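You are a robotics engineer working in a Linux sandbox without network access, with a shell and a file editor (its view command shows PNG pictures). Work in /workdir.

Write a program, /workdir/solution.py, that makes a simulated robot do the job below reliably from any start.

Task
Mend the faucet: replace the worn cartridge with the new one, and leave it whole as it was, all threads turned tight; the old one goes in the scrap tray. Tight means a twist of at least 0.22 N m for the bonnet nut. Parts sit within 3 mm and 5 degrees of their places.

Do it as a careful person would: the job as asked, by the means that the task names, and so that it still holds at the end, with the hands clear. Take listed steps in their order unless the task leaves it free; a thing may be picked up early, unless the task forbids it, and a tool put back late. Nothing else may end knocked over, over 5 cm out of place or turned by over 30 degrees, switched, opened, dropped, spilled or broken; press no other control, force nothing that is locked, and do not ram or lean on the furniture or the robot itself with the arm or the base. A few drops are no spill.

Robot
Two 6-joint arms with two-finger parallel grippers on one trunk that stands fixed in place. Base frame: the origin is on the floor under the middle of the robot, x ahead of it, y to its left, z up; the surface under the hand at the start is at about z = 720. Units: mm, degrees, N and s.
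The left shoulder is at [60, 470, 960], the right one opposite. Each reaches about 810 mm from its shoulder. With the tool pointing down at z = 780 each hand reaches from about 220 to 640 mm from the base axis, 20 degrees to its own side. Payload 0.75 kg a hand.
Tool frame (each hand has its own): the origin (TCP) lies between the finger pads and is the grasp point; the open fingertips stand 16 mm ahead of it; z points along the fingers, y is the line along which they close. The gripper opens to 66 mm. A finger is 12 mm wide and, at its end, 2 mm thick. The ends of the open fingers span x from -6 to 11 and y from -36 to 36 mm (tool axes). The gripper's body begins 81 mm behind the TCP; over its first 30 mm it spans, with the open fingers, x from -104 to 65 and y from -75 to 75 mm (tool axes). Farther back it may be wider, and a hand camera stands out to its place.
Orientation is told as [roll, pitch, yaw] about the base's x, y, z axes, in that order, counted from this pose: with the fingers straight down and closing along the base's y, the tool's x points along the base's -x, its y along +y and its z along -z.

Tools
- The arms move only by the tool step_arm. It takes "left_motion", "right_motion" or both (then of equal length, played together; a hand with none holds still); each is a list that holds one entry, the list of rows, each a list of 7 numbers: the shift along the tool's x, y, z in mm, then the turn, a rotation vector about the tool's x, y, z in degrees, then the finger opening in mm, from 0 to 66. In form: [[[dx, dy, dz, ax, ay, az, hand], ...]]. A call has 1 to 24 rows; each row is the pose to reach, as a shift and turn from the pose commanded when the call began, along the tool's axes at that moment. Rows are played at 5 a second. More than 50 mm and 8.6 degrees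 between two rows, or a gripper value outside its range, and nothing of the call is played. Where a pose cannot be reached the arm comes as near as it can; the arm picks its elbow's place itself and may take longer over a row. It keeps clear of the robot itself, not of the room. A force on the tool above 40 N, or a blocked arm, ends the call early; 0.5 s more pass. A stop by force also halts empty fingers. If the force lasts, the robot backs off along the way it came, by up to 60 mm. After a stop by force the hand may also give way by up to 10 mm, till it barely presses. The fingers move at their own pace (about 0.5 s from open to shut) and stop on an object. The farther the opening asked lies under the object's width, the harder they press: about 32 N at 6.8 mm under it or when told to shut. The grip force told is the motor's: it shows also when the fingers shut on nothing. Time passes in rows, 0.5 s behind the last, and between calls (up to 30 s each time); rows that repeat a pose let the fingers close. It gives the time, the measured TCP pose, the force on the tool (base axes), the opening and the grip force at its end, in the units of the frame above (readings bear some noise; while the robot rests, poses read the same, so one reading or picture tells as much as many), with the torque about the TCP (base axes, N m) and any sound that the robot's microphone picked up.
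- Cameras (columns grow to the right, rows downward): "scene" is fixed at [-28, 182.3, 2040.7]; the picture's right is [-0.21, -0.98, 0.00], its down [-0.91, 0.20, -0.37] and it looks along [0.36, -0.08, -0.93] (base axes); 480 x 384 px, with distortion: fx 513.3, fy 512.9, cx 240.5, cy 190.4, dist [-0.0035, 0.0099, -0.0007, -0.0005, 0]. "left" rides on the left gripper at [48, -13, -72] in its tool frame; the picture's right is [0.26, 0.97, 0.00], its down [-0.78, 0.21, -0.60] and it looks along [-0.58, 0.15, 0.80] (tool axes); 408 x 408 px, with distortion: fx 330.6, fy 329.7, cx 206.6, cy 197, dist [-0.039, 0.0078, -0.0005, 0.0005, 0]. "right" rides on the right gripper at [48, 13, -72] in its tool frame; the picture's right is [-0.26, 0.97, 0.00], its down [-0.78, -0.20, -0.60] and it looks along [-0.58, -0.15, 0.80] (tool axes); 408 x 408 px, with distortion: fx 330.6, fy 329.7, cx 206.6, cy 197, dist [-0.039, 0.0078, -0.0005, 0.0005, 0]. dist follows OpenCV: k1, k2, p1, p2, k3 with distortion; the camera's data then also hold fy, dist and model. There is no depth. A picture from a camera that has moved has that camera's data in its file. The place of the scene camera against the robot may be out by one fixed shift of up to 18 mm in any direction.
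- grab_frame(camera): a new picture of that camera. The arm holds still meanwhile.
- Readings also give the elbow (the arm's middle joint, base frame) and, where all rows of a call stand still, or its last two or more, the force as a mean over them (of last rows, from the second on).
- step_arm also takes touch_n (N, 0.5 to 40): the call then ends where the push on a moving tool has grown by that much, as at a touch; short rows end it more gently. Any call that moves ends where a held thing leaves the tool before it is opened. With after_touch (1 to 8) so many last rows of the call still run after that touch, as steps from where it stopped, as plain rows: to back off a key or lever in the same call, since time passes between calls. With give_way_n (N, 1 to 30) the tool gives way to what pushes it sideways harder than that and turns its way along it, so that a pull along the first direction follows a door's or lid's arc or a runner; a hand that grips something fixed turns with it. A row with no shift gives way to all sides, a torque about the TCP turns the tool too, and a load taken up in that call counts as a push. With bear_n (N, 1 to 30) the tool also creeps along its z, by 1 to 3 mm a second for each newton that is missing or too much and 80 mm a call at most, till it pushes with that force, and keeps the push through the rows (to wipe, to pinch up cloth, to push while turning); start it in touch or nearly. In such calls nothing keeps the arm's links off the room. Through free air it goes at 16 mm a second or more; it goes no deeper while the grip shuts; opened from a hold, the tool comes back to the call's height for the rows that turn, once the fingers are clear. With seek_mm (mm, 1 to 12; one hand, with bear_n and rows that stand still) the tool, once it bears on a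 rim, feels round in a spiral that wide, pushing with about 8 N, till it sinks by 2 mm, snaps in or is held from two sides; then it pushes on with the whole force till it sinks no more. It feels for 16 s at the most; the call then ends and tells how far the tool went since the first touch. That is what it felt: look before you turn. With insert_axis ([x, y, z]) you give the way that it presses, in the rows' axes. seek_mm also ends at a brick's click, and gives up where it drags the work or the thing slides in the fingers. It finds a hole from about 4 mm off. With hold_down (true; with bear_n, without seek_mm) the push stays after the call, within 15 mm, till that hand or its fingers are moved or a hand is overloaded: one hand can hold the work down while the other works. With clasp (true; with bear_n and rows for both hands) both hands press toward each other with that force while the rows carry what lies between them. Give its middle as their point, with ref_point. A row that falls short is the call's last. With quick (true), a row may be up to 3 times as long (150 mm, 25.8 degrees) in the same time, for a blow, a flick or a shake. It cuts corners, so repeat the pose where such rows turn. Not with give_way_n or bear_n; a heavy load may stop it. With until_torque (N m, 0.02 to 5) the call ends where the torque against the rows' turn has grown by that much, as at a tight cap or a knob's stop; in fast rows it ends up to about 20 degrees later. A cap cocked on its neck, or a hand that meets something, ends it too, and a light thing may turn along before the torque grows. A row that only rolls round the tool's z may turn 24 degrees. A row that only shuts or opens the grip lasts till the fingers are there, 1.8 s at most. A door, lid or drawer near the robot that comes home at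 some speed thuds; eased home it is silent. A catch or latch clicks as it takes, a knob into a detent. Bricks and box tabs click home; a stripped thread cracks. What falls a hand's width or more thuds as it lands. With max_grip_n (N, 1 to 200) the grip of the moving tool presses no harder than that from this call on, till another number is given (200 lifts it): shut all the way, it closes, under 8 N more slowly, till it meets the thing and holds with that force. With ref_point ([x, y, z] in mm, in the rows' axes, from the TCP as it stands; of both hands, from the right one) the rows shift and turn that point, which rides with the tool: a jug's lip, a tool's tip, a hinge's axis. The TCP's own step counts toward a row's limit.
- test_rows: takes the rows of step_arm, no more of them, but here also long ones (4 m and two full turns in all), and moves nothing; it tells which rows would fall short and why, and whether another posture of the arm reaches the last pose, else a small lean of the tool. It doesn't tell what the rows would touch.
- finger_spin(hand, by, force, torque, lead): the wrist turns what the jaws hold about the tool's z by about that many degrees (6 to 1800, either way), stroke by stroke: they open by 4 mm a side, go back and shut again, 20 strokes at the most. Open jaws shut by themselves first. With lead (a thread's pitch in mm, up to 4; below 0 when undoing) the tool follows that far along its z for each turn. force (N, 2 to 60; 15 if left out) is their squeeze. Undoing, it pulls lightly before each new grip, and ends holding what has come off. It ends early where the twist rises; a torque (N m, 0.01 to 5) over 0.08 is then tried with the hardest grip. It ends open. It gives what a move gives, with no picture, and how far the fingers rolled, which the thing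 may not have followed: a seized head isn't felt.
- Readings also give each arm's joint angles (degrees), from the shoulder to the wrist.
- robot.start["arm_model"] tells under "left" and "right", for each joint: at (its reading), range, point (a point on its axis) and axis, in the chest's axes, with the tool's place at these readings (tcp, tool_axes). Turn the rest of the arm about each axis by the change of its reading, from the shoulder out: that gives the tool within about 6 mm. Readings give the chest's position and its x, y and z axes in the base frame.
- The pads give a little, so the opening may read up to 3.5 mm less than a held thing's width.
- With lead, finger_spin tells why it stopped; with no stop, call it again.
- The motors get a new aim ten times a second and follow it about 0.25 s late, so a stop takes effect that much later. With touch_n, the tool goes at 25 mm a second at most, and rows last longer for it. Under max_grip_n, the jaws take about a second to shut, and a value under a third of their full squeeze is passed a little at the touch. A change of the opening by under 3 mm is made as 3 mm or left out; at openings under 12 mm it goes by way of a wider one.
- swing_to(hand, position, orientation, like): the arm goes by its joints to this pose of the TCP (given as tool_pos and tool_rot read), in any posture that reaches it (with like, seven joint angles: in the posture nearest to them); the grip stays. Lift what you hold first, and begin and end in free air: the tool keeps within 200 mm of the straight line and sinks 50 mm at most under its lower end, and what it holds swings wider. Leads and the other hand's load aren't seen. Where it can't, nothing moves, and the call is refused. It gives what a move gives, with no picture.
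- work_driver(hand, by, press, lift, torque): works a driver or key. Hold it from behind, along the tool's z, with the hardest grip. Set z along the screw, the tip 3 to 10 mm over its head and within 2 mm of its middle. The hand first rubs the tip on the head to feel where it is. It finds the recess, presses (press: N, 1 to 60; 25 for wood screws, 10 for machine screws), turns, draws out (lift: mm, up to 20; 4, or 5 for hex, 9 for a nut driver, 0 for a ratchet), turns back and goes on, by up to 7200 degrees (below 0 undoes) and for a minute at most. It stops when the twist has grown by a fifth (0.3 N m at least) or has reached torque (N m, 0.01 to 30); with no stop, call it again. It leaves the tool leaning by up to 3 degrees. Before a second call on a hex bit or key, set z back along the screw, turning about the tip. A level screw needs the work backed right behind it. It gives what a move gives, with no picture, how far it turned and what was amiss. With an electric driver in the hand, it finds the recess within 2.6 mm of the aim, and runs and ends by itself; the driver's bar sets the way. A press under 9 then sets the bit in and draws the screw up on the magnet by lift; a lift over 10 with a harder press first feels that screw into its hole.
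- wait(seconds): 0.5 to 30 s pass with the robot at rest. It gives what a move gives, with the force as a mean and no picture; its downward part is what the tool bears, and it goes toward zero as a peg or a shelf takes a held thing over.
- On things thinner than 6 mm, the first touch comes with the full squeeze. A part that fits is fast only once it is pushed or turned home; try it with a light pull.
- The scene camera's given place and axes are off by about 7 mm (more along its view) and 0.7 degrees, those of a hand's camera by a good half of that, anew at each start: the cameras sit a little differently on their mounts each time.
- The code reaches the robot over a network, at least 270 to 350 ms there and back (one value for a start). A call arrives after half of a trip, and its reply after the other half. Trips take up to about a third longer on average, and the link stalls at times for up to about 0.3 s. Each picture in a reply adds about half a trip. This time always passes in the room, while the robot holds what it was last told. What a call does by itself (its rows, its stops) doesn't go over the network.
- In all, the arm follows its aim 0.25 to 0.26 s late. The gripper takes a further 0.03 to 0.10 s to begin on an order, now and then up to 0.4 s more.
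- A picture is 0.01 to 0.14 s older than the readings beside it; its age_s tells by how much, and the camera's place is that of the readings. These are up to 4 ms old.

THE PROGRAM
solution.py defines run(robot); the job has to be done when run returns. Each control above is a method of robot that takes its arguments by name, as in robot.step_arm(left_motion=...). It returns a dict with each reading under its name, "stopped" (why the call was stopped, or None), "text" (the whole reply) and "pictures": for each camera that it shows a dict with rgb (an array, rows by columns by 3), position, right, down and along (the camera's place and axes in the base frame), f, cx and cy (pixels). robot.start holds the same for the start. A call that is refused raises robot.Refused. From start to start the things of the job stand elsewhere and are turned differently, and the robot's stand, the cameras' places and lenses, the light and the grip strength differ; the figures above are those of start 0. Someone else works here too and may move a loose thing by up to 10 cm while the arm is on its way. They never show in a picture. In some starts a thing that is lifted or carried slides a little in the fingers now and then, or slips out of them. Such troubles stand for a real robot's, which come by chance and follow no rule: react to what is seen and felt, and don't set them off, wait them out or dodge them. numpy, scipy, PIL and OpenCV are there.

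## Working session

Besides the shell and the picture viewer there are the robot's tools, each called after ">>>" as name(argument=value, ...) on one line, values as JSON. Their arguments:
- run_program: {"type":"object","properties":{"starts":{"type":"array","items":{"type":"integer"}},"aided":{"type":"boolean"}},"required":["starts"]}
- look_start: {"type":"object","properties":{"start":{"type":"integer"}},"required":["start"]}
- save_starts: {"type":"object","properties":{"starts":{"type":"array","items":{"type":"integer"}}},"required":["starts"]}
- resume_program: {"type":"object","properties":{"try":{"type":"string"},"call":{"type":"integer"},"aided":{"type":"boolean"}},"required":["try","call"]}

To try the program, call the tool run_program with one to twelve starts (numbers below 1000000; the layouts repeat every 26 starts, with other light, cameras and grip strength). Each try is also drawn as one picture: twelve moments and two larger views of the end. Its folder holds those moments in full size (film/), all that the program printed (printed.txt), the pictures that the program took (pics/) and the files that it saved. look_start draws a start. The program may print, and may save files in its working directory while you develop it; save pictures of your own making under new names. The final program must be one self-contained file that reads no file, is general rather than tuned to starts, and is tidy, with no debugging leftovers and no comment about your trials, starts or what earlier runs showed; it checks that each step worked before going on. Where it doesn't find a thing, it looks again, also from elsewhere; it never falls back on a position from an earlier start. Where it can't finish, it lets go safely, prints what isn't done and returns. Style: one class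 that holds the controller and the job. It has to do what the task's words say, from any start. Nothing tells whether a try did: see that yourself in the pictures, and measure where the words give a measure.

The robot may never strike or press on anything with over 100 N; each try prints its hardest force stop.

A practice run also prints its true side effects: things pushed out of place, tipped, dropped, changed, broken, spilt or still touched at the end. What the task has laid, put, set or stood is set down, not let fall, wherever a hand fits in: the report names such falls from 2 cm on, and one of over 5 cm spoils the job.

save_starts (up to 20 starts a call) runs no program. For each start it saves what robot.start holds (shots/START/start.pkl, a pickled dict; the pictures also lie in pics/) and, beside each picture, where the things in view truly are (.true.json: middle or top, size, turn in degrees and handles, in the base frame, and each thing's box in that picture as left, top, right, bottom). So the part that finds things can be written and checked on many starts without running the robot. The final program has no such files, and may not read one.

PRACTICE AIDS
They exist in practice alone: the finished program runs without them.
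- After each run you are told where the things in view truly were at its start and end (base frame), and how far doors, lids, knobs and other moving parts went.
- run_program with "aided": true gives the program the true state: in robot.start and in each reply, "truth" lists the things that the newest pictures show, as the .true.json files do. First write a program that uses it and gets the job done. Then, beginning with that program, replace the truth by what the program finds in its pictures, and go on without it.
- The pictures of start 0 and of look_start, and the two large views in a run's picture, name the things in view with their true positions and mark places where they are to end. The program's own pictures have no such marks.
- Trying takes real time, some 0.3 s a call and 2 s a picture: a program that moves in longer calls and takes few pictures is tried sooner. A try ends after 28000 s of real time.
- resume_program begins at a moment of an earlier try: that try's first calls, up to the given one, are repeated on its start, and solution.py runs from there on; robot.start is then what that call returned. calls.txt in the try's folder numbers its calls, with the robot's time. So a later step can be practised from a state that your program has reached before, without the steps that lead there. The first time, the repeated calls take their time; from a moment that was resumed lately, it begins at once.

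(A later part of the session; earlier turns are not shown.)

View /workdir/v/scenes_a.png

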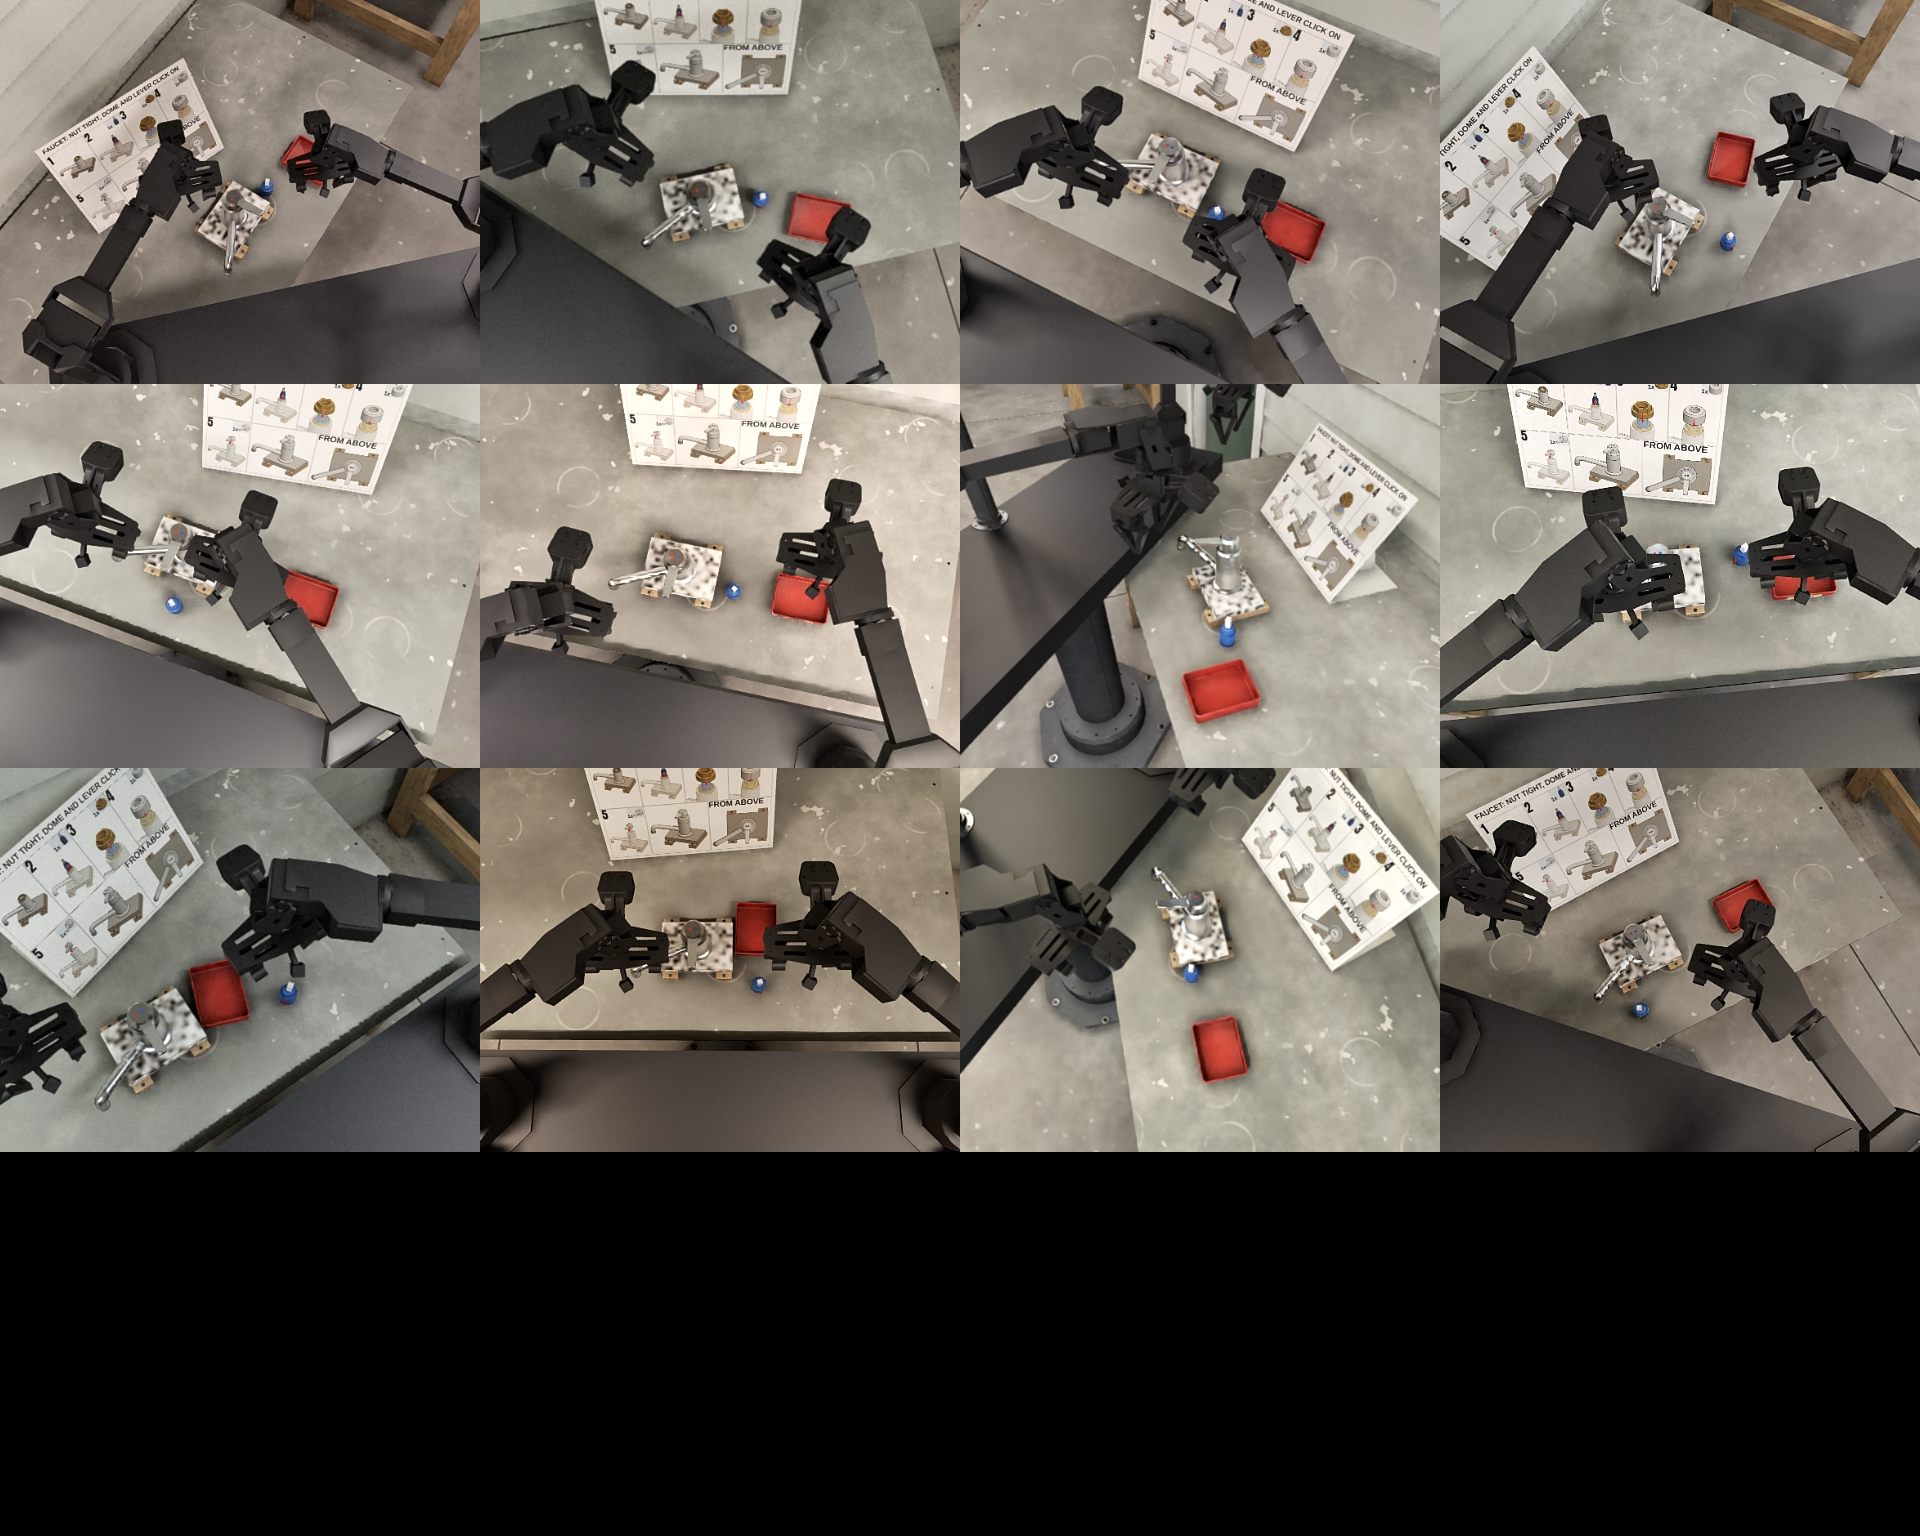

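View /workdir/v/scenes_b.png

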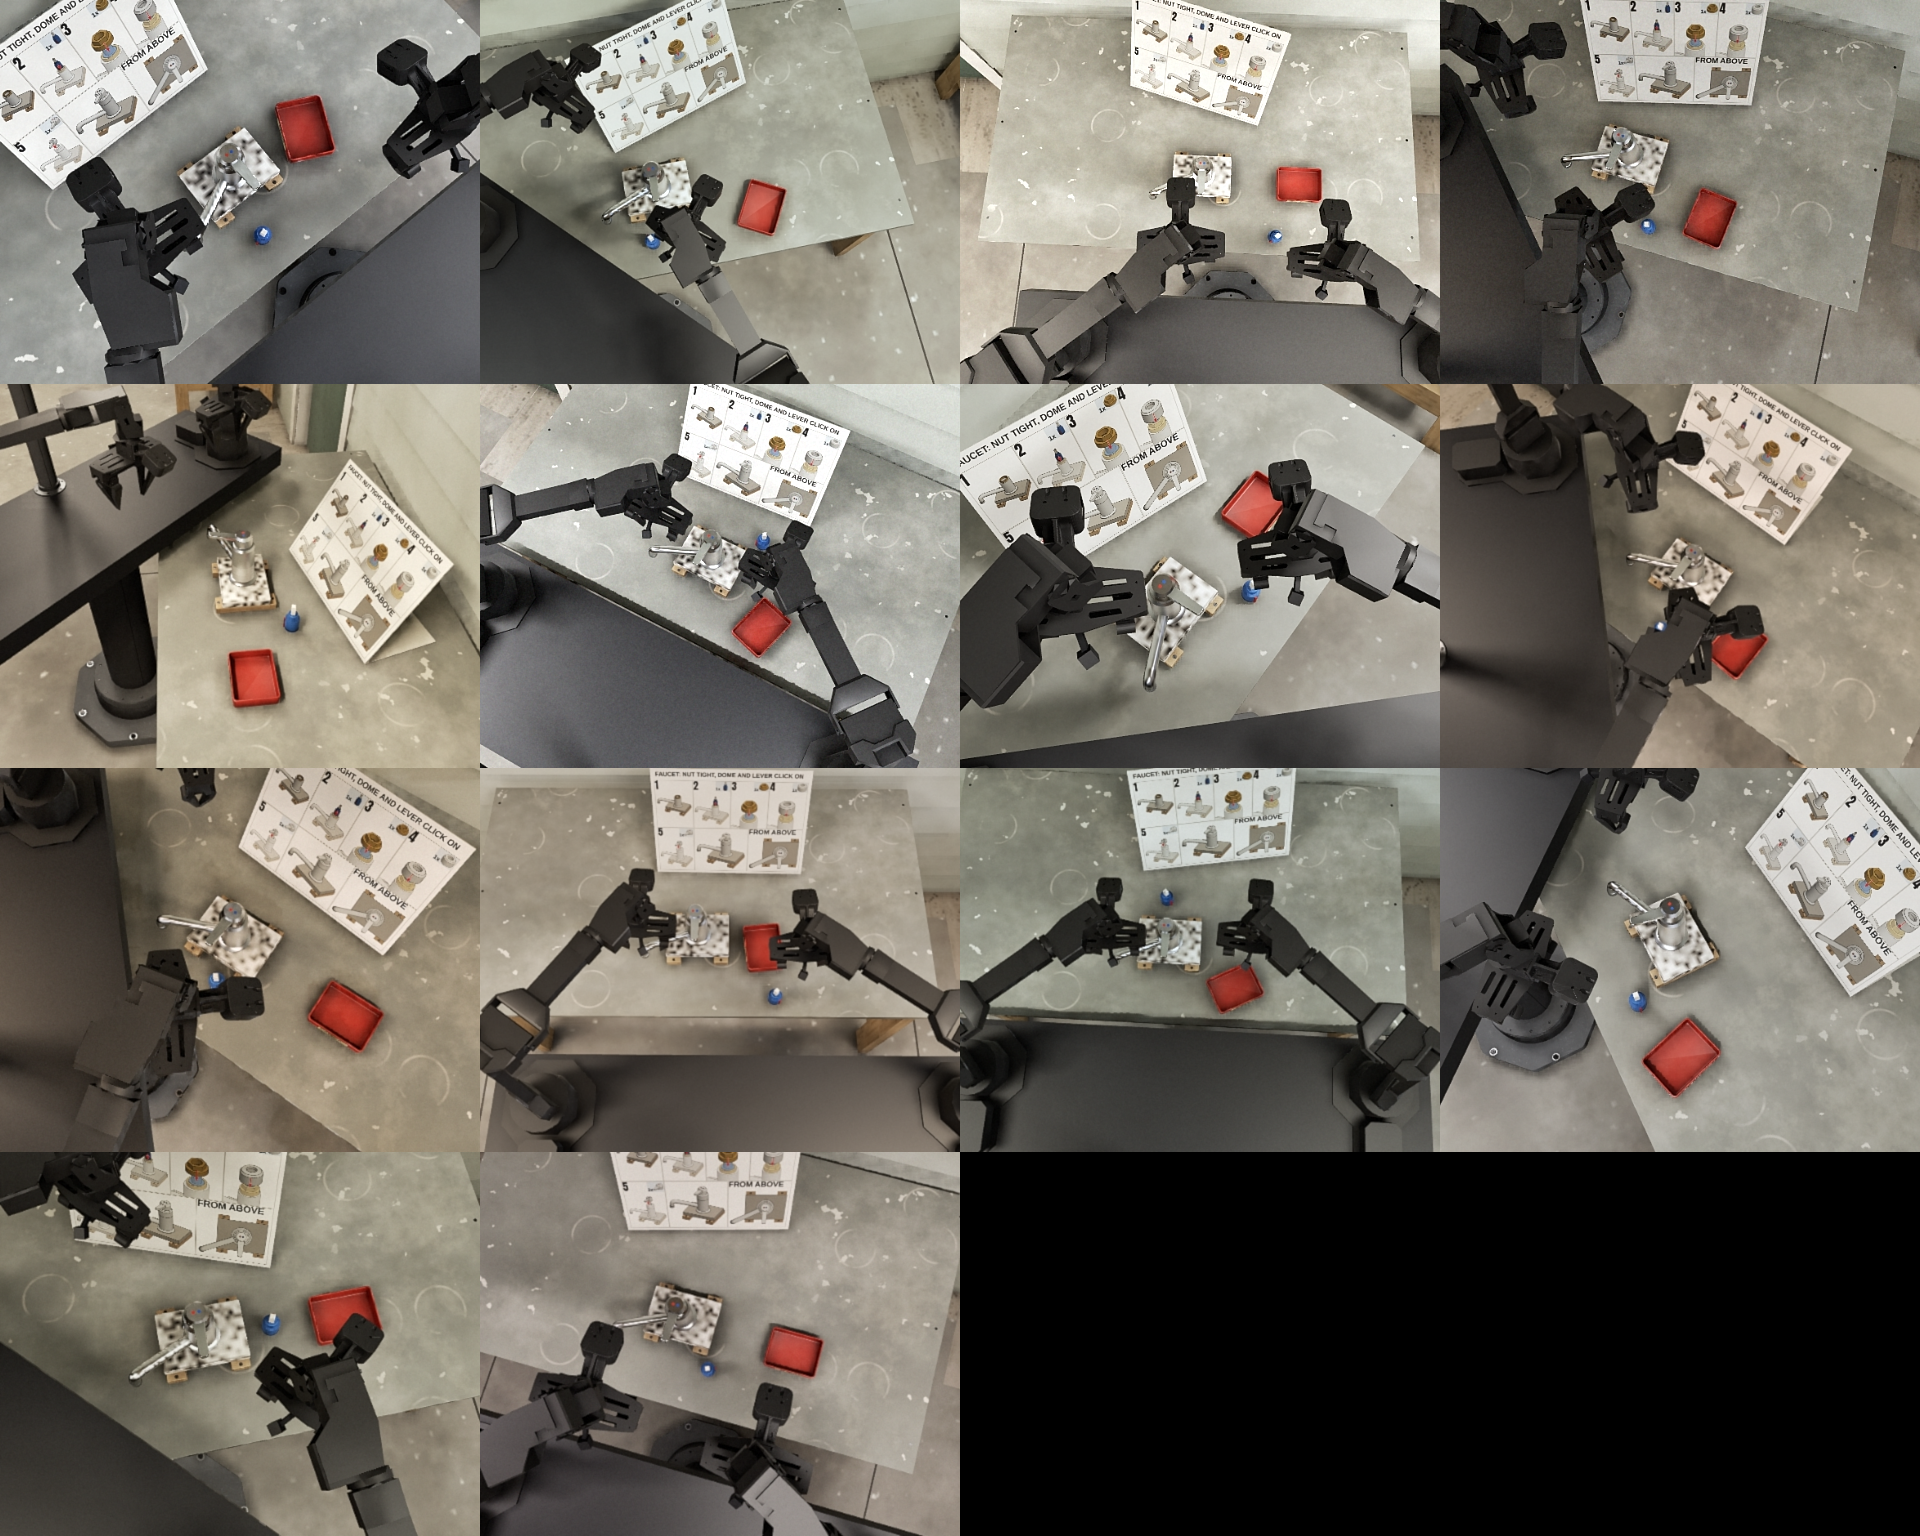

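```bash
cd /workdir; python3 -c "
import json,pickle
for s in range(40):
    T={}
    for c in ('scene','left','right'):
        for t in json.load(open(f'shots/{s}/pics/000_{c}.true.json'))['things']:
            if 'centre' in t: T[t['name']]=t
    d=pickle.load(open(f'shots/{s}/start.pkl','rb'))
    print(s, d['left_tool_pos'],d['right_tool_pos'],d['chest position'])
    if s<27:
      for n,t in T.items(): print('    ',n,t['centre'],t['size'],t['yaw'],t['foot_top_z'])
"
```

```text
0 [352.5, 225.7, 1082.8] [348.6, -62.3, 1023.3] [-0.0, -0.0, 960.1]
     new cartridge [472.0, 15.0, 758.0] [35.0, 38.0, 77.0] 68.0 [720.0, 797.0]
     trim dome [403.0, 120.0, 856.0] [57.0, 56.0, 32.0] -45.0 [840.0, 872.0]
     faucet lever [381.0, 98.0, 892.0] [44.0, 105.0, 38.0] -45.0 [873.0, 911.0]
     scrap tray [529.0, -123.0, 734.0] [130.0, 100.0, 28.0] 45.0 [720.0, 748.0]
     faucet leaflet [621.0, 336.0, 853.0] [420.0, 193.0, 265.0] -64.0 [720.0, 985.0]
1 [348.8, 232.2, 1085.1] [338.5, -104.6, 1048.7] [-0.1, -0.1, 960.0]
     new cartridge [480.0, 8.0, 758.0] [35.0, 38.0, 77.0] -52.0 [720.0, 797.0]
     trim dome [403.0, 120.0, 856.0] [57.0, 56.0, 32.0] -45.0 [840.0, 872.0]
     faucet lever [381.0, 98.0, 892.0] [44.0, 105.0, 38.0] -45.0 [873.0, 911.0]
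     scrap tray [513.0, -130.0, 734.0] [130.0, 100.0, 28.0] -70.0 [720.0, 748.0]
2 [364.1, 206.2, 1025.0] [349.7, -54.4, 1023.4] [-0.1, -0.1, 960.1]
     new cartridge [474.0, 20.0, 758.0] [35.0, 38.0, 77.0] 44.0 [720.0, 797.0]
     trim dome [520.0, 150.0, 856.0] [57.0, 56.0, 32.0] -90.0 [840.0, 872.0]
     faucet lever [489.0, 150.0, 892.0] [44.0, 105.0, 38.0] -90.0 [873.0, 911.0]
     scrap tray [510.0, -140.0, 734.0] [130.0, 100.0, 28.0] -90.0 [720.0, 748.0]
3 [370.4, 194.8, 1024.6] [336.0, -110.5, 1023.6] [0.0, -0.3, 960.0]
     new cartridge [335.0, -27.0, 758.0] [35.0, 38.0, 77.0] -76.0 [720.0, 797.0]
     trim dome [403.0, 120.0, 856.0] [57.0, 56.0, 32.0] -45.0 [840.0, 872.0]
     faucet lever [381.0, 98.0, 892.0] [44.0, 105.0, 38.0] -45.0 [873.0, 911.0]
     scrap tray [542.0, -99.0, 734.0] [130.0, 100.0, 28.0] 151.0 [720.0, 748.0]
     faucet leaflet [610.0, 411.0, 853.0] [420.0, 193.0, 265.0] -47.0 [720.0, 985.0]
4 [330.3, 128.3, 1050.0] [340.8, -96.6, 1023.0] [-0.1, -0.1, 960.1]
     new cartridge [295.0, 37.0, 758.0] [35.0, 38.0, 77.0] 145.0 [720.0, 797.0]
     trim dome [420.0, 50.0, 856.0] [57.0, 56.0, 32.0] -90.0 [840.0, 872.0]
     faucet lever [389.0, 50.0, 892.0] [44.0, 105.0, 38.0] -90.0 [873.0, 911.0]
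     scrap tray [410.0, -240.0, 734.0] [130.0, 100.0, 28.0] -90.0 [720.0, 748.0]
5 [282.2, 67.6, 1044.6] [425.5, -302.1, 1025.5] [-0.0, 0.1, 960.1]
     new cartridge [395.0, -177.0, 758.0] [35.0, 38.0, 77.0] 148.0 [720.0, 797.0]
     trim dome [420.0, -50.0, 856.0] [57.0, 56.0, 32.0] -90.0 [840.0, 872.0]
     faucet lever [389.0, -50.0, 892.0] [44.0, 105.0, 38.0] -90.0 [873.0, 911.0]
     scrap tray [410.0, -340.0, 734.0] [130.0, 100.0, 28.0] -90.0 [720.0, 748.0]
6 [346.8, 233.5, 1083.8] [343.0, -88.3, 1023.5] [0.1, 0.1, 960.1]
     new cartridge [462.0, -9.0, 758.0] [35.0, 38.0, 77.0] -175.0 [720.0, 797.0]
     trim dome [403.0, 120.0, 856.0] [57.0, 56.0, 32.0] -45.0 [840.0, 872.0]
     faucet lever [381.0, 98.0, 892.0] [44.0, 105.0, 38.0] -45.0 [873.0, 911.0]
     scrap tray [502.0, -139.0, 734.0] [130.0, 100.0, 28.0] -136.0 [720.0, 748.0]
     faucet leaflet [563.0, 420.0, 853.0] [420.0, 193.0, 265.0] -47.0 [720.0, 985.0]
7 [275.8, 91.3, 1088.3] [320.0, -151.5, 1024.6] [-0.2, -0.0, 960.0]
     new cartridge [459.0, -122.0, 758.0] [35.0, 38.0, 77.0] -148.0 [720.0, 797.0]
     trim dome [420.0, 50.0, 856.0] [57.0, 56.0, 32.0] -90.0 [840.0, 872.0]
     faucet lever [389.0, 50.0, 892.0] [44.0, 105.0, 38.0] -90.0 [873.0, 911.0]
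     scrap tray [410.0, -240.0, 734.0] [130.0, 100.0, 28.0] -90.0 [720.0, 748.0]
8 [374.3, 187.0, 1024.5] [319.8, -151.2, 1061.4] [0.1, -0.1, 960.1]
     new cartridge [348.0, -219.0, 758.0] [35.0, 38.0, 77.0] -145.0 [720.0, 797.0]
     trim dome [420.0, 50.0, 856.0] [57.0, 56.0, 32.0] -90.0 [840.0, 872.0]
     faucet lever [389.0, 50.0, 892.0] [44.0, 105.0, 38.0] -90.0 [873.0, 911.0]
     scrap tray [428.0, -105.0, 734.0] [130.0, 100.0, 28.0] 160.0 [720.0, 748.0]
9 [323.3, 143.5, 1024.2] [324.3, -142.3, 1059.2] [-0.0, -0.1, 960.0]
     new cartridge [329.0, -97.0, 758.0] [35.0, 38.0, 77.0] -73.0 [720.0, 797.0]
     trim dome [420.0, 50.0, 856.0] [57.0, 56.0, 32.0] -90.0 [840.0, 872.0]
     faucet lever [389.0, 50.0, 892.0] [44.0, 105.0, 38.0] -90.0 [873.0, 911.0]
     scrap tray [468.0, -92.0, 734.0] [130.0, 100.0, 28.0] 178.0 [720.0, 748.0]
10 [355.9, 220.2, 1075.4] [335.5, -112.9, 1024.5] [0.2, 0.0, 960.0]
     new cartridge [454.0, 21.0, 758.0] [35.0, 38.0, 77.0] -160.0 [720.0, 797.0]
     trim dome [403.0, 120.0, 856.0] [57.0, 56.0, 32.0] -45.0 [840.0, 872.0]
     faucet lever [381.0, 98.0, 892.0] [44.0, 105.0, 38.0] -45.0 [873.0, 911.0]
     faucet leaflet [587.0, 395.0, 853.0] [420.0, 193.0, 265.0] -28.0 [720.0, 985.0]
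     scrap tray [601.0, -92.0, 734.0] [130.0, 100.0, 28.0] -45.0 [720.0, 748.0]
11 [319.5, 270.0, 1078.7] [339.3, -101.5, 1023.9] [-0.1, -0.0, 959.9]
     new cartridge [264.0, 71.0, 758.0] [35.0, 38.0, 77.0] -70.0 [720.0, 797.0]
     trim dome [403.0, 120.0, 856.0] [57.0, 56.0, 32.0] -45.0 [840.0, 872.0]
     faucet lever [381.0, 98.0, 892.0] [44.0, 105.0, 38.0] -45.0 [873.0, 911.0]
     scrap tray [601.0, -92.0, 734.0] [130.0, 100.0, 28.0] -45.0 [720.0, 748.0]
     faucet leaflet [637.0, 337.0, 853.0] [420.0, 193.0, 265.0] -41.0 [720.0, 985.0]
12 [368.3, 296.3, 1100.1] [278.5, -81.2, 1078.5] [0.1, 0.2, 960.2]
     new cartridge [330.0, 126.0, 758.0] [35.0, 38.0, 77.0] -162.0 [720.0, 797.0]
     trim dome [470.0, 100.0, 856.0] [57.0, 56.0, 32.0] -90.0 [840.0, 872.0]
     faucet lever [439.0, 100.0, 892.0] [44.0, 105.0, 38.0] -90.0 [873.0, 911.0]
     scrap tray [454.0, -89.0, 734.0] [130.0, 100.0, 28.0] 155.0 [720.0, 748.0]
13 [367.2, 349.2, 1056.3] [289.4, -5.7, 1023.3] [0.1, 0.1, 960.0]
     new cartridge [281.0, 122.0, 758.0] [35.0, 38.0, 77.0] 164.0 [720.0, 797.0]
     trim dome [403.0, 191.0, 856.0] [57.0, 56.0, 32.0] -45.0 [840.0, 872.0]
     faucet lever [381.0, 169.0, 892.0] [44.0, 105.0, 38.0] -45.0 [873.0, 911.0]
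     scrap tray [514.0, -64.0, 734.0] [130.0, 100.0, 28.0] 16.0 [720.0, 748.0]
     faucet leaflet [656.0, 348.0, 853.0] [420.0, 193.0, 265.0] -25.0 [720.0, 985.0]
14 [304.5, 181.6, 1088.9] [277.1, -85.7, 1051.2] [0.0, -0.1, 959.9]
     new cartridge [352.0, -69.0, 758.0] [35.0, 38.0, 77.0] -129.0 [720.0, 797.0]
     trim dome [520.0, 150.0, 856.0] [57.0, 56.0, 32.0] -90.0 [840.0, 872.0]
     faucet lever [489.0, 150.0, 892.0] [44.0, 105.0, 38.0] -90.0 [873.0, 911.0]
     scrap tray [510.0, -140.0, 734.0] [130.0, 100.0, 28.0] -90.0 [720.0, 748.0]
15 [347.5, 277.1, 1073.1] [353.5, -19.1, 1022.5] [0.2, 0.1, 960.1]
     new cartridge [428.0, 8.0, 758.0] [35.0, 38.0, 77.0] -117.0 [720.0, 797.0]
     trim dome [474.0, 191.0, 856.0] [57.0, 56.0, 32.0] -45.0 [840.0, 872.0]
     faucet lever [452.0, 169.0, 892.0] [44.0, 105.0, 38.0] -45.0 [873.0, 911.0]
     scrap tray [576.0, -49.0, 734.0] [130.0, 100.0, 28.0] 38.0 [720.0, 748.0]
     faucet leaflet [700.0, 358.0, 853.0] [420.0, 193.0, 265.0] -31.0 [720.0, 985.0]
16 [306.3, 179.0, 1088.2] [277.4, -85.4, 1071.5] [-0.0, 0.2, 960.0]
     new cartridge [578.0, 89.0, 758.0] [35.0, 38.0, 77.0] -58.0 [720.0, 797.0]
     trim dome [403.0, 120.0, 856.0] [57.0, 56.0, 32.0] -45.0 [840.0, 872.0]
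     faucet lever [381.0, 98.0, 892.0] [44.0, 105.0, 38.0] -45.0 [873.0, 911.0]
     faucet leaflet [641.0, 292.0, 853.0] [420.0, 193.0, 265.0] -31.0 [720.0, 985.0]
17 [332.3, 122.8, 1049.3] [325.2, -140.3, 1024.5] [0.1, 0.0, 960.0]
     new cartridge [529.0, -51.0, 758.0] [35.0, 38.0, 77.0] -147.0 [720.0, 797.0]
     trim dome [420.0, 50.0, 856.0] [57.0, 56.0, 32.0] -90.0 [840.0, 872.0]
     faucet lever [389.0, 50.0, 892.0] [44.0, 105.0, 38.0] -90.0 [873.0, 911.0]
     scrap tray [313.0, -153.0, 734.0] [130.0, 100.0, 28.0] -17.0 [720.0, 748.0]
18 [289.8, 204.5, 1124.8] [348.4, -61.7, 1023.2] [-0.0, 0.0, 960.0]
     new cartridge [417.0, -48.0, 758.0] [35.0, 38.0, 77.0] -73.0 [720.0, 797.0]
     trim dome [403.0, 120.0, 856.0] [57.0, 56.0, 32.0] -45.0 [840.0, 872.0]
     faucet lever [381.0, 98.0, 892.0] [44.0, 105.0, 38.0] -45.0 [873.0, 911.0]
     scrap tray [601.0, -92.0, 734.0] [130.0, 100.0, 28.0] -45.0 [720.0, 748.0]
19 [304.4, 181.9, 1076.4] [339.7, -99.1, 1023.3] [0.0, 0.0, 960.0]
     new cartridge [307.0, -8.0, 758.0] [35.0, 38.0, 77.0] 52.0 [720.0, 797.0]
     trim dome [403.0, 120.0, 856.0] [57.0, 56.0, 32.0] -45.0 [840.0, 872.0]
     faucet lever [381.0, 98.0, 892.0] [44.0, 105.0, 38.0] -45.0 [873.0, 911.0]
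     scrap tray [480.0, -78.0, 734.0] [130.0, 100.0, 28.0] -140.0 [720.0, 748.0]
     faucet leaflet [606.0, 391.0, 853.0] [420.0, 193.0, 265.0] -49.0 [720.0, 985.0]
20 [376.1, 296.8, 1050.5] [276.3, -87.8, 1063.4] [-0.0, 0.1, 960.2]
     new cartridge [350.0, 32.0, 758.0] [35.0, 38.0, 77.0] 79.0 [720.0, 797.0]
     trim dome [403.0, 120.0, 856.0] [57.0, 56.0, 32.0] -45.0 [840.0, 872.0]
     faucet lever [381.0, 98.0, 892.0] [44.0, 105.0, 38.0] -45.0 [873.0, 911.0]
     faucet leaflet [664.0, 250.0, 853.0] [420.0, 193.0, 265.0] -51.0 [720.0, 985.0]
21 [379.6, 248.4, 1025.2] [341.1, -93.7, 1024.3] [-0.1, -0.1, 960.1]
     new cartridge [348.0, -58.0, 758.0] [35.0, 38.0, 77.0] -48.0 [720.0, 797.0]
     trim dome [520.0, 150.0, 856.0] [57.0, 56.0, 32.0] -90.0 [840.0, 872.0]
     faucet lever [489.0, 150.0, 892.0] [44.0, 105.0, 38.0] -90.0 [873.0, 911.0]
     scrap tray [491.0, -31.0, 734.0] [130.0, 100.0, 28.0] -174.0 [720.0, 748.0]
22 [324.6, 140.8, 1024.5] [324.9, -140.8, 1050.2] [0.0, 0.0, 960.0]
     new cartridge [547.0, 65.0, 758.0] [35.0, 38.0, 77.0] -45.0 [720.0, 797.0]
     trim dome [420.0, 50.0, 856.0] [57.0, 56.0, 32.0] -90.0 [840.0, 872.0]
     faucet lever [389.0, 50.0, 892.0] [44.0, 105.0, 38.0] -90.0 [873.0, 911.0]
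     scrap tray [304.0, -133.0, 734.0] [130.0, 100.0, 28.0] -63.0 [720.0, 748.0]
23 [365.4, 203.3, 1024.6] [334.3, -117.4, 1024.2] [-0.1, -0.1, 960.1]
     new cartridge [454.0, -36.0, 758.0] [35.0, 38.0, 77.0] 39.0 [720.0, 797.0]
     trim dome [474.0, 120.0, 856.0] [57.0, 56.0, 32.0] -45.0 [840.0, 872.0]
     faucet lever [452.0, 98.0, 892.0] [44.0, 105.0, 38.0] -45.0 [873.0, 911.0]
     scrap tray [573.0, -115.0, 734.0] [130.0, 100.0, 28.0] 62.0 [720.0, 748.0]
24 [413.8, 272.0, 1024.8] [337.0, -109.2, 1024.1] [-0.1, -0.1, 960.1]
     new cartridge [503.0, 22.0, 758.0] [35.0, 38.0, 77.0] 110.0 [720.0, 797.0]
     trim dome [403.0, 120.0, 856.0] [57.0, 56.0, 32.0] -45.0 [840.0, 872.0]
     faucet lever [381.0, 98.0, 892.0] [44.0, 105.0, 38.0] -45.0 [873.0, 911.0]
     faucet leaflet [609.0, 323.0, 853.0] [420.0, 193.0, 265.0] -65.0 [720.0, 985.0]
     scrap tray [601.0, -92.0, 734.0] [130.0, 100.0, 28.0] -45.0 [720.0, 748.0]
25 [301.1, 187.1, 1087.8] [281.7, -68.1, 1079.7] [-0.0, 0.1, 959.9]
     new cartridge [413.0, 52.0, 758.0] [35.0, 38.0, 77.0] 25.0 [720.0, 797.0]
     trim dome [520.0, 150.0, 856.0] [57.0, 56.0, 32.0] -90.0 [840.0, 872.0]
     faucet lever [489.0, 150.0, 892.0] [44.0, 105.0, 38.0] -90.0 [873.0, 911.0]
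     scrap tray [510.0, -140.0, 734.0] [130.0, 100.0, 28.0] -90.0 [720.0, 748.0]
26 [313.9, 164.2, 1054.4] [346.9, -70.9, 1023.5] [-0.0, 0.2, 960.0]
     new cartridge [472.0, 15.0, 758.0] [35.0, 38.0, 77.0] 68.0 [720.0, 797.0]
     trim dome [403.0, 120.0, 856.0] [57.0, 56.0, 32.0] -45.0 [840.0, 872.0]
     faucet lever [381.0, 98.0, 892.0] [44.0, 105.0, 38.0] -45.0 [873.0, 911.0]
     scrap tray [529.0, -123.0, 734.0] [130.0, 100.0, 28.0] 45.0 [720.0, 748.0]
     faucet leaflet [621.0, 336.0, 853.0] [420.0, 193.0, 265.0] -64.0 [720.0, 985.0]
27 [360.3, 212.6, 1025.0] [279.6, -76.4, 1080.6] [-0.1, 0.0, 959.9]
28 [330.7, 256.7, 1106.6] [285.9, -46.9, 1046.1] [-0.2, 0.1, 960.0]
29 [307.1, 176.8, 1100.1] [279.6, -77.8, 1069.5] [0.1, 0.0, 959.9]
30 [309.7, 172.8, 1110.7] [333.2, -119.7, 1052.9] [0.1, -0.0, 960.0]
31 [284.6, 52.5, 1064.4] [337.3, -247.7, 1111.2] [-0.1, -0.1, 960.2]
32 [299.4, 188.5, 1128.2] [284.6, -56.9, 1065.4] [0.2, -0.1, 960.0]
33 [333.0, 120.7, 1024.5] [318.0, -155.9, 1072.3] [-0.1, -0.0, 960.2]
34 [335.3, 114.9, 1024.0] [314.7, -161.3, 1076.7] [-0.1, 0.1, 959.9]
35 [362.0, 208.9, 1024.9] [324.6, -141.3, 1025.3] [0.0, -0.0, 959.9]
36 [358.4, 215.4, 1024.3] [336.2, -111.3, 1049.6] [-0.1, 0.2, 960.0]
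37 [411.3, 272.8, 1024.5] [344.8, -83.2, 1023.5] [-0.1, 0.1, 960.0]
38 [361.5, 209.7, 1024.8] [349.1, -56.9, 1022.6] [0.0, -0.1, 960.0]
39 [277.6, 220.9, 1142.9] [351.5, -40.1, 1023.2] [0.1, -0.1, 960.0]
```

```bash
cd /workdir; python3 -c "
from PIL import Image
W=Image.new('RGB',(1600,1400))
W.paste(Image.open('shots/18/pics/000_scene.png').crop((0,0,260,175)).resize((1040,700),Image.LANCZOS),(0,0))
W.paste(Image.open('shots/20/pics/000_scene.png').crop((230,0,480,190)).resize((921,700),Image.LANCZOS),(0,700))
W.paste(Image.open('shots/6/pics/000_scene.png').crop((200,140,330,280)).resize((560,603),Image.LANCZOS),(1040,0))
W.paste(Image.open('shots/16/pics/000_scene.png').crop((190,130,320,260)).resize((650,650),Image.LANCZOS),(930,700))
W.save('v/t.png')
W=Image.new('RGB',(408*4,408*3))
for i,s in enumerate((1,2,3,4,5,7,8,9,12,13,14,15)):
    W.paste(Image.open(f'shots/{s}/pics/000_left.png'),(408*(i%4),408*(i//4)))
W.save('v/l.png')
"
```

```text
(no output)
```

View /workdir/v/t.png

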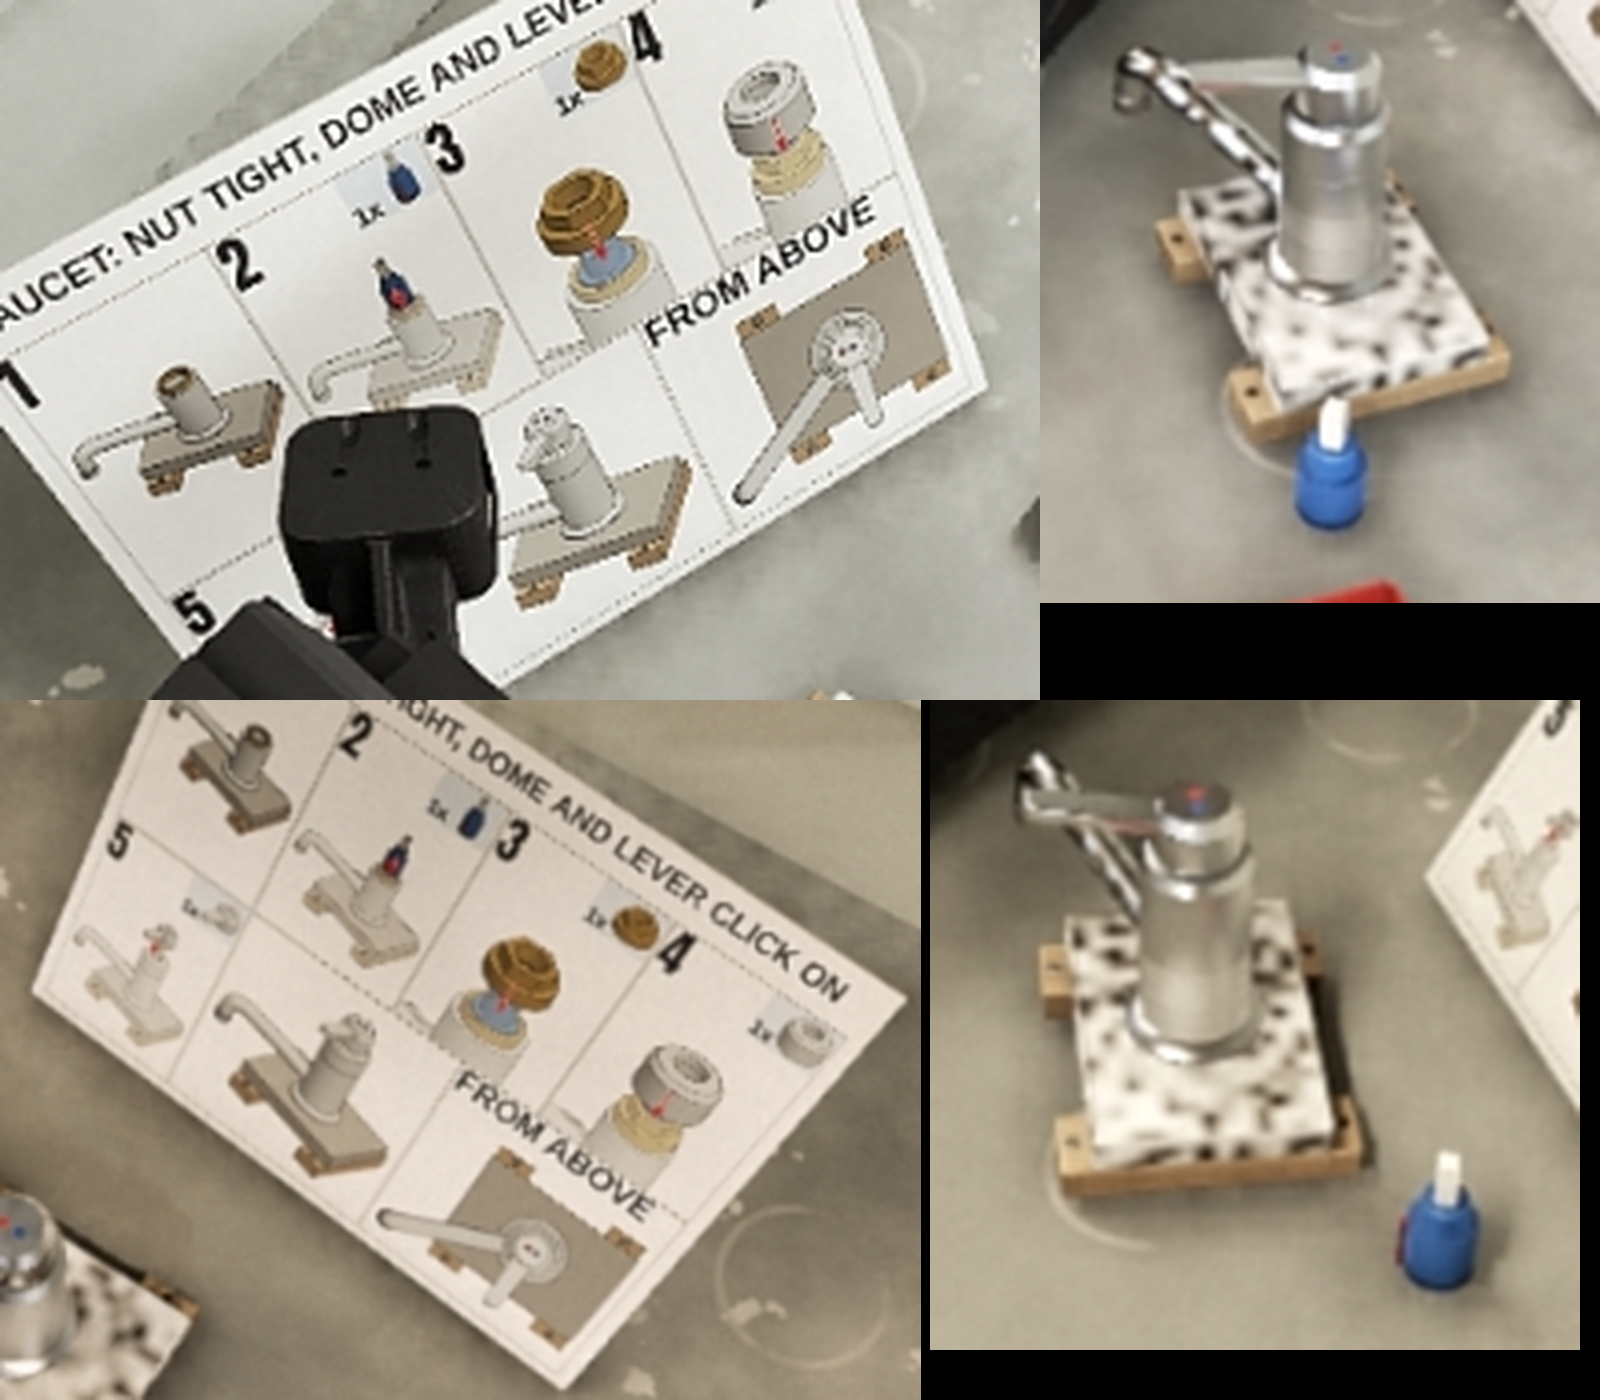

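View /workdir/v/l.png

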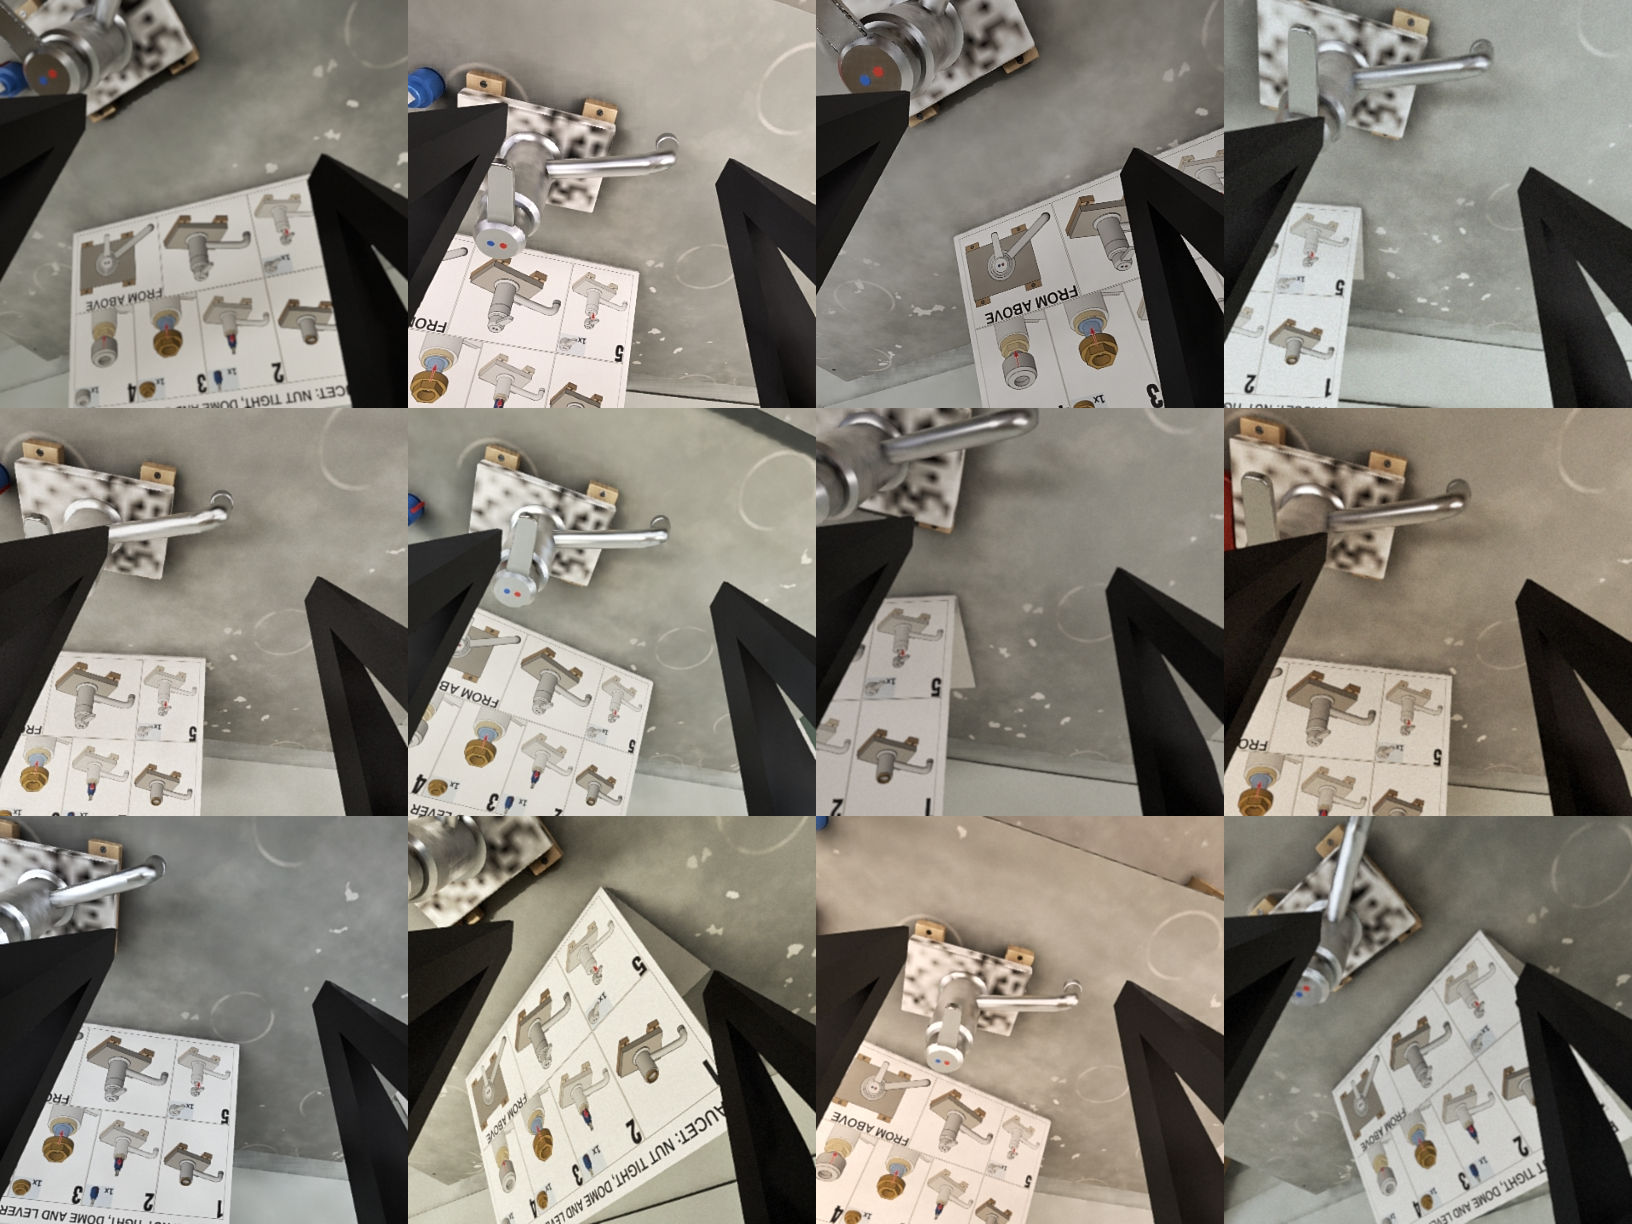

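```bash
mkdir -p /workdir/dev; cd /workdir; cat > dev/lib0.py <<'EOF'
import numpy as np, pickle, os, time
from scipy.spatial.transform import Rotation as Rot
R0=np.diag([-1.,1.,-1.])
def rpy2R(r): return Rot.from_euler('xyz',r,degrees=True).as_matrix()@R0
def R2rpy(R): return Rot.from_matrix(R@R0).as_euler('xyz',degrees=True)
def rv(v): return Rot.from_rotvec(v,degrees=True).as_matrix()
def lg(R): return Rot.from_matrix(R).as_rotvec(degrees=True)
class B:
    def __init__(s,robot):
        s.r=robot; s.last=robot.start; s.log=[]; s.w={h:66. for h in('left','right')}
    def rec(s,name,o,show=True):
        s.last={**s.last,**o}; s.log.append((name,o))
        if show: print(name,'|',o['text'].replace('\n',' ; '),'| pics',list(o.get('pictures',{})))
        return o
    def pose(s,h): return np.array(s.last[h+'_tool_pos']),rpy2R(s.last[h+'_tool_rot'])
    def brief(s,h,name=''):
        o=s.last
        print(name,h,'t',o['t'],'p',o[h+'_tool_pos'],'r',o[h+'_tool_rot'],'F',o[h+'_ft_force'],'M',o[h+'_moment'],'w',o[h+'_width'],o[h+'_finger_force'],'stop',o['stopped'])
    def rel(s,h,d,dR=np.eye(3),w=None,step=25.,ang=6.,hold=0,show=False,name='rel',**kw):
        p,R=s.pose(h)
        if w is not None: s.w[h]=w
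        dt=R.T@np.array(d,float); a=R.T@lg(dR)
        n=max(1,int(np.ceil(max(np.linalg.norm(dt)/step,np.linalg.norm(a)/ang))))
        if n+hold>24:
            s.rel(h,np.array(d)/2,rv(lg(dR)/2),w,step,ang,0,show,name,**kw)
            return s.rel(h,np.array(d)/2,rv(lg(dR)/2),w,step,ang,hold,show,name,**kw)
        rows=[[*(dt*k/n),*(a*k/n),s.w[h]] for k in range(1,n+1)]
        rows+= [rows[-1]]*hold
        rows=[[float(x) for x in r] for r in rows]
        o=s.rec(name,s.r.step_arm(**{h+'_motion':[rows]},**kw),show)
        if not show: s.brief(h,name)
        return o
    def go(s,h,p,R,it=1,**kw):
        for i in range(it):
            q,Q=s.pose(h)
            o=s.rel(h,np.array(p)-q,R@Q.T,**kw)
        return o
    def pic(s,c,name='pic'):
        return s.rec(name,s.r.grab_frame(camera=c),False)
    def save(s):
        pickle.dump((s.r.start,s.log),open('log.pkl','wb'))
def truth(o,name):
    for t in o.get('truth',[]):
        if t['name']==name and 'centre' in t: return t
EOF
cat > dev/e1.py <<'EOF'
def run(robot):
    b=B(robot)
    print(os.getcwd(), os.path.exists('/workdir/dev/lib0.py'), dir(robot))
    print(robot.start.get('truth'))
    try:
        F=np.array([420,50,0.])
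        b.go('right',[300,-250,1050],rpy2R([0,0,0]),show=True)
        o=b.go('left',F+[0,0,1050],rpy2R([0,0,0]),show=True)
        o=b.pic('left'); print(o['text'],o.keys())
        for z in (1050,1000,960,935):
            b.go('left',F+[0,0,z],rpy2R([0,0,0]),it=2); b.pic('left')
        for yaw in (-45,-90,45,90):
            b.go('left',F+[0,0,980],rpy2R([0,0,yaw]),it=2); b.pic('left')
        b.go('left',F+[0,0,1000],rpy2R([0,25,0]),it=2); b.pic('left')
        b.go('left',F+[-60,0,1000],rpy2R([0,30,0]),it=2); b.pic('left')
        b.go('left',[295,37,850],rpy2R([0,0,-90]),it=2) if False else None
        b.pic('scene')
    finally:
        b.save()
EOF
cat dev/lib0.py dev/e1.py > solution.py
```

```text
(no output)
```

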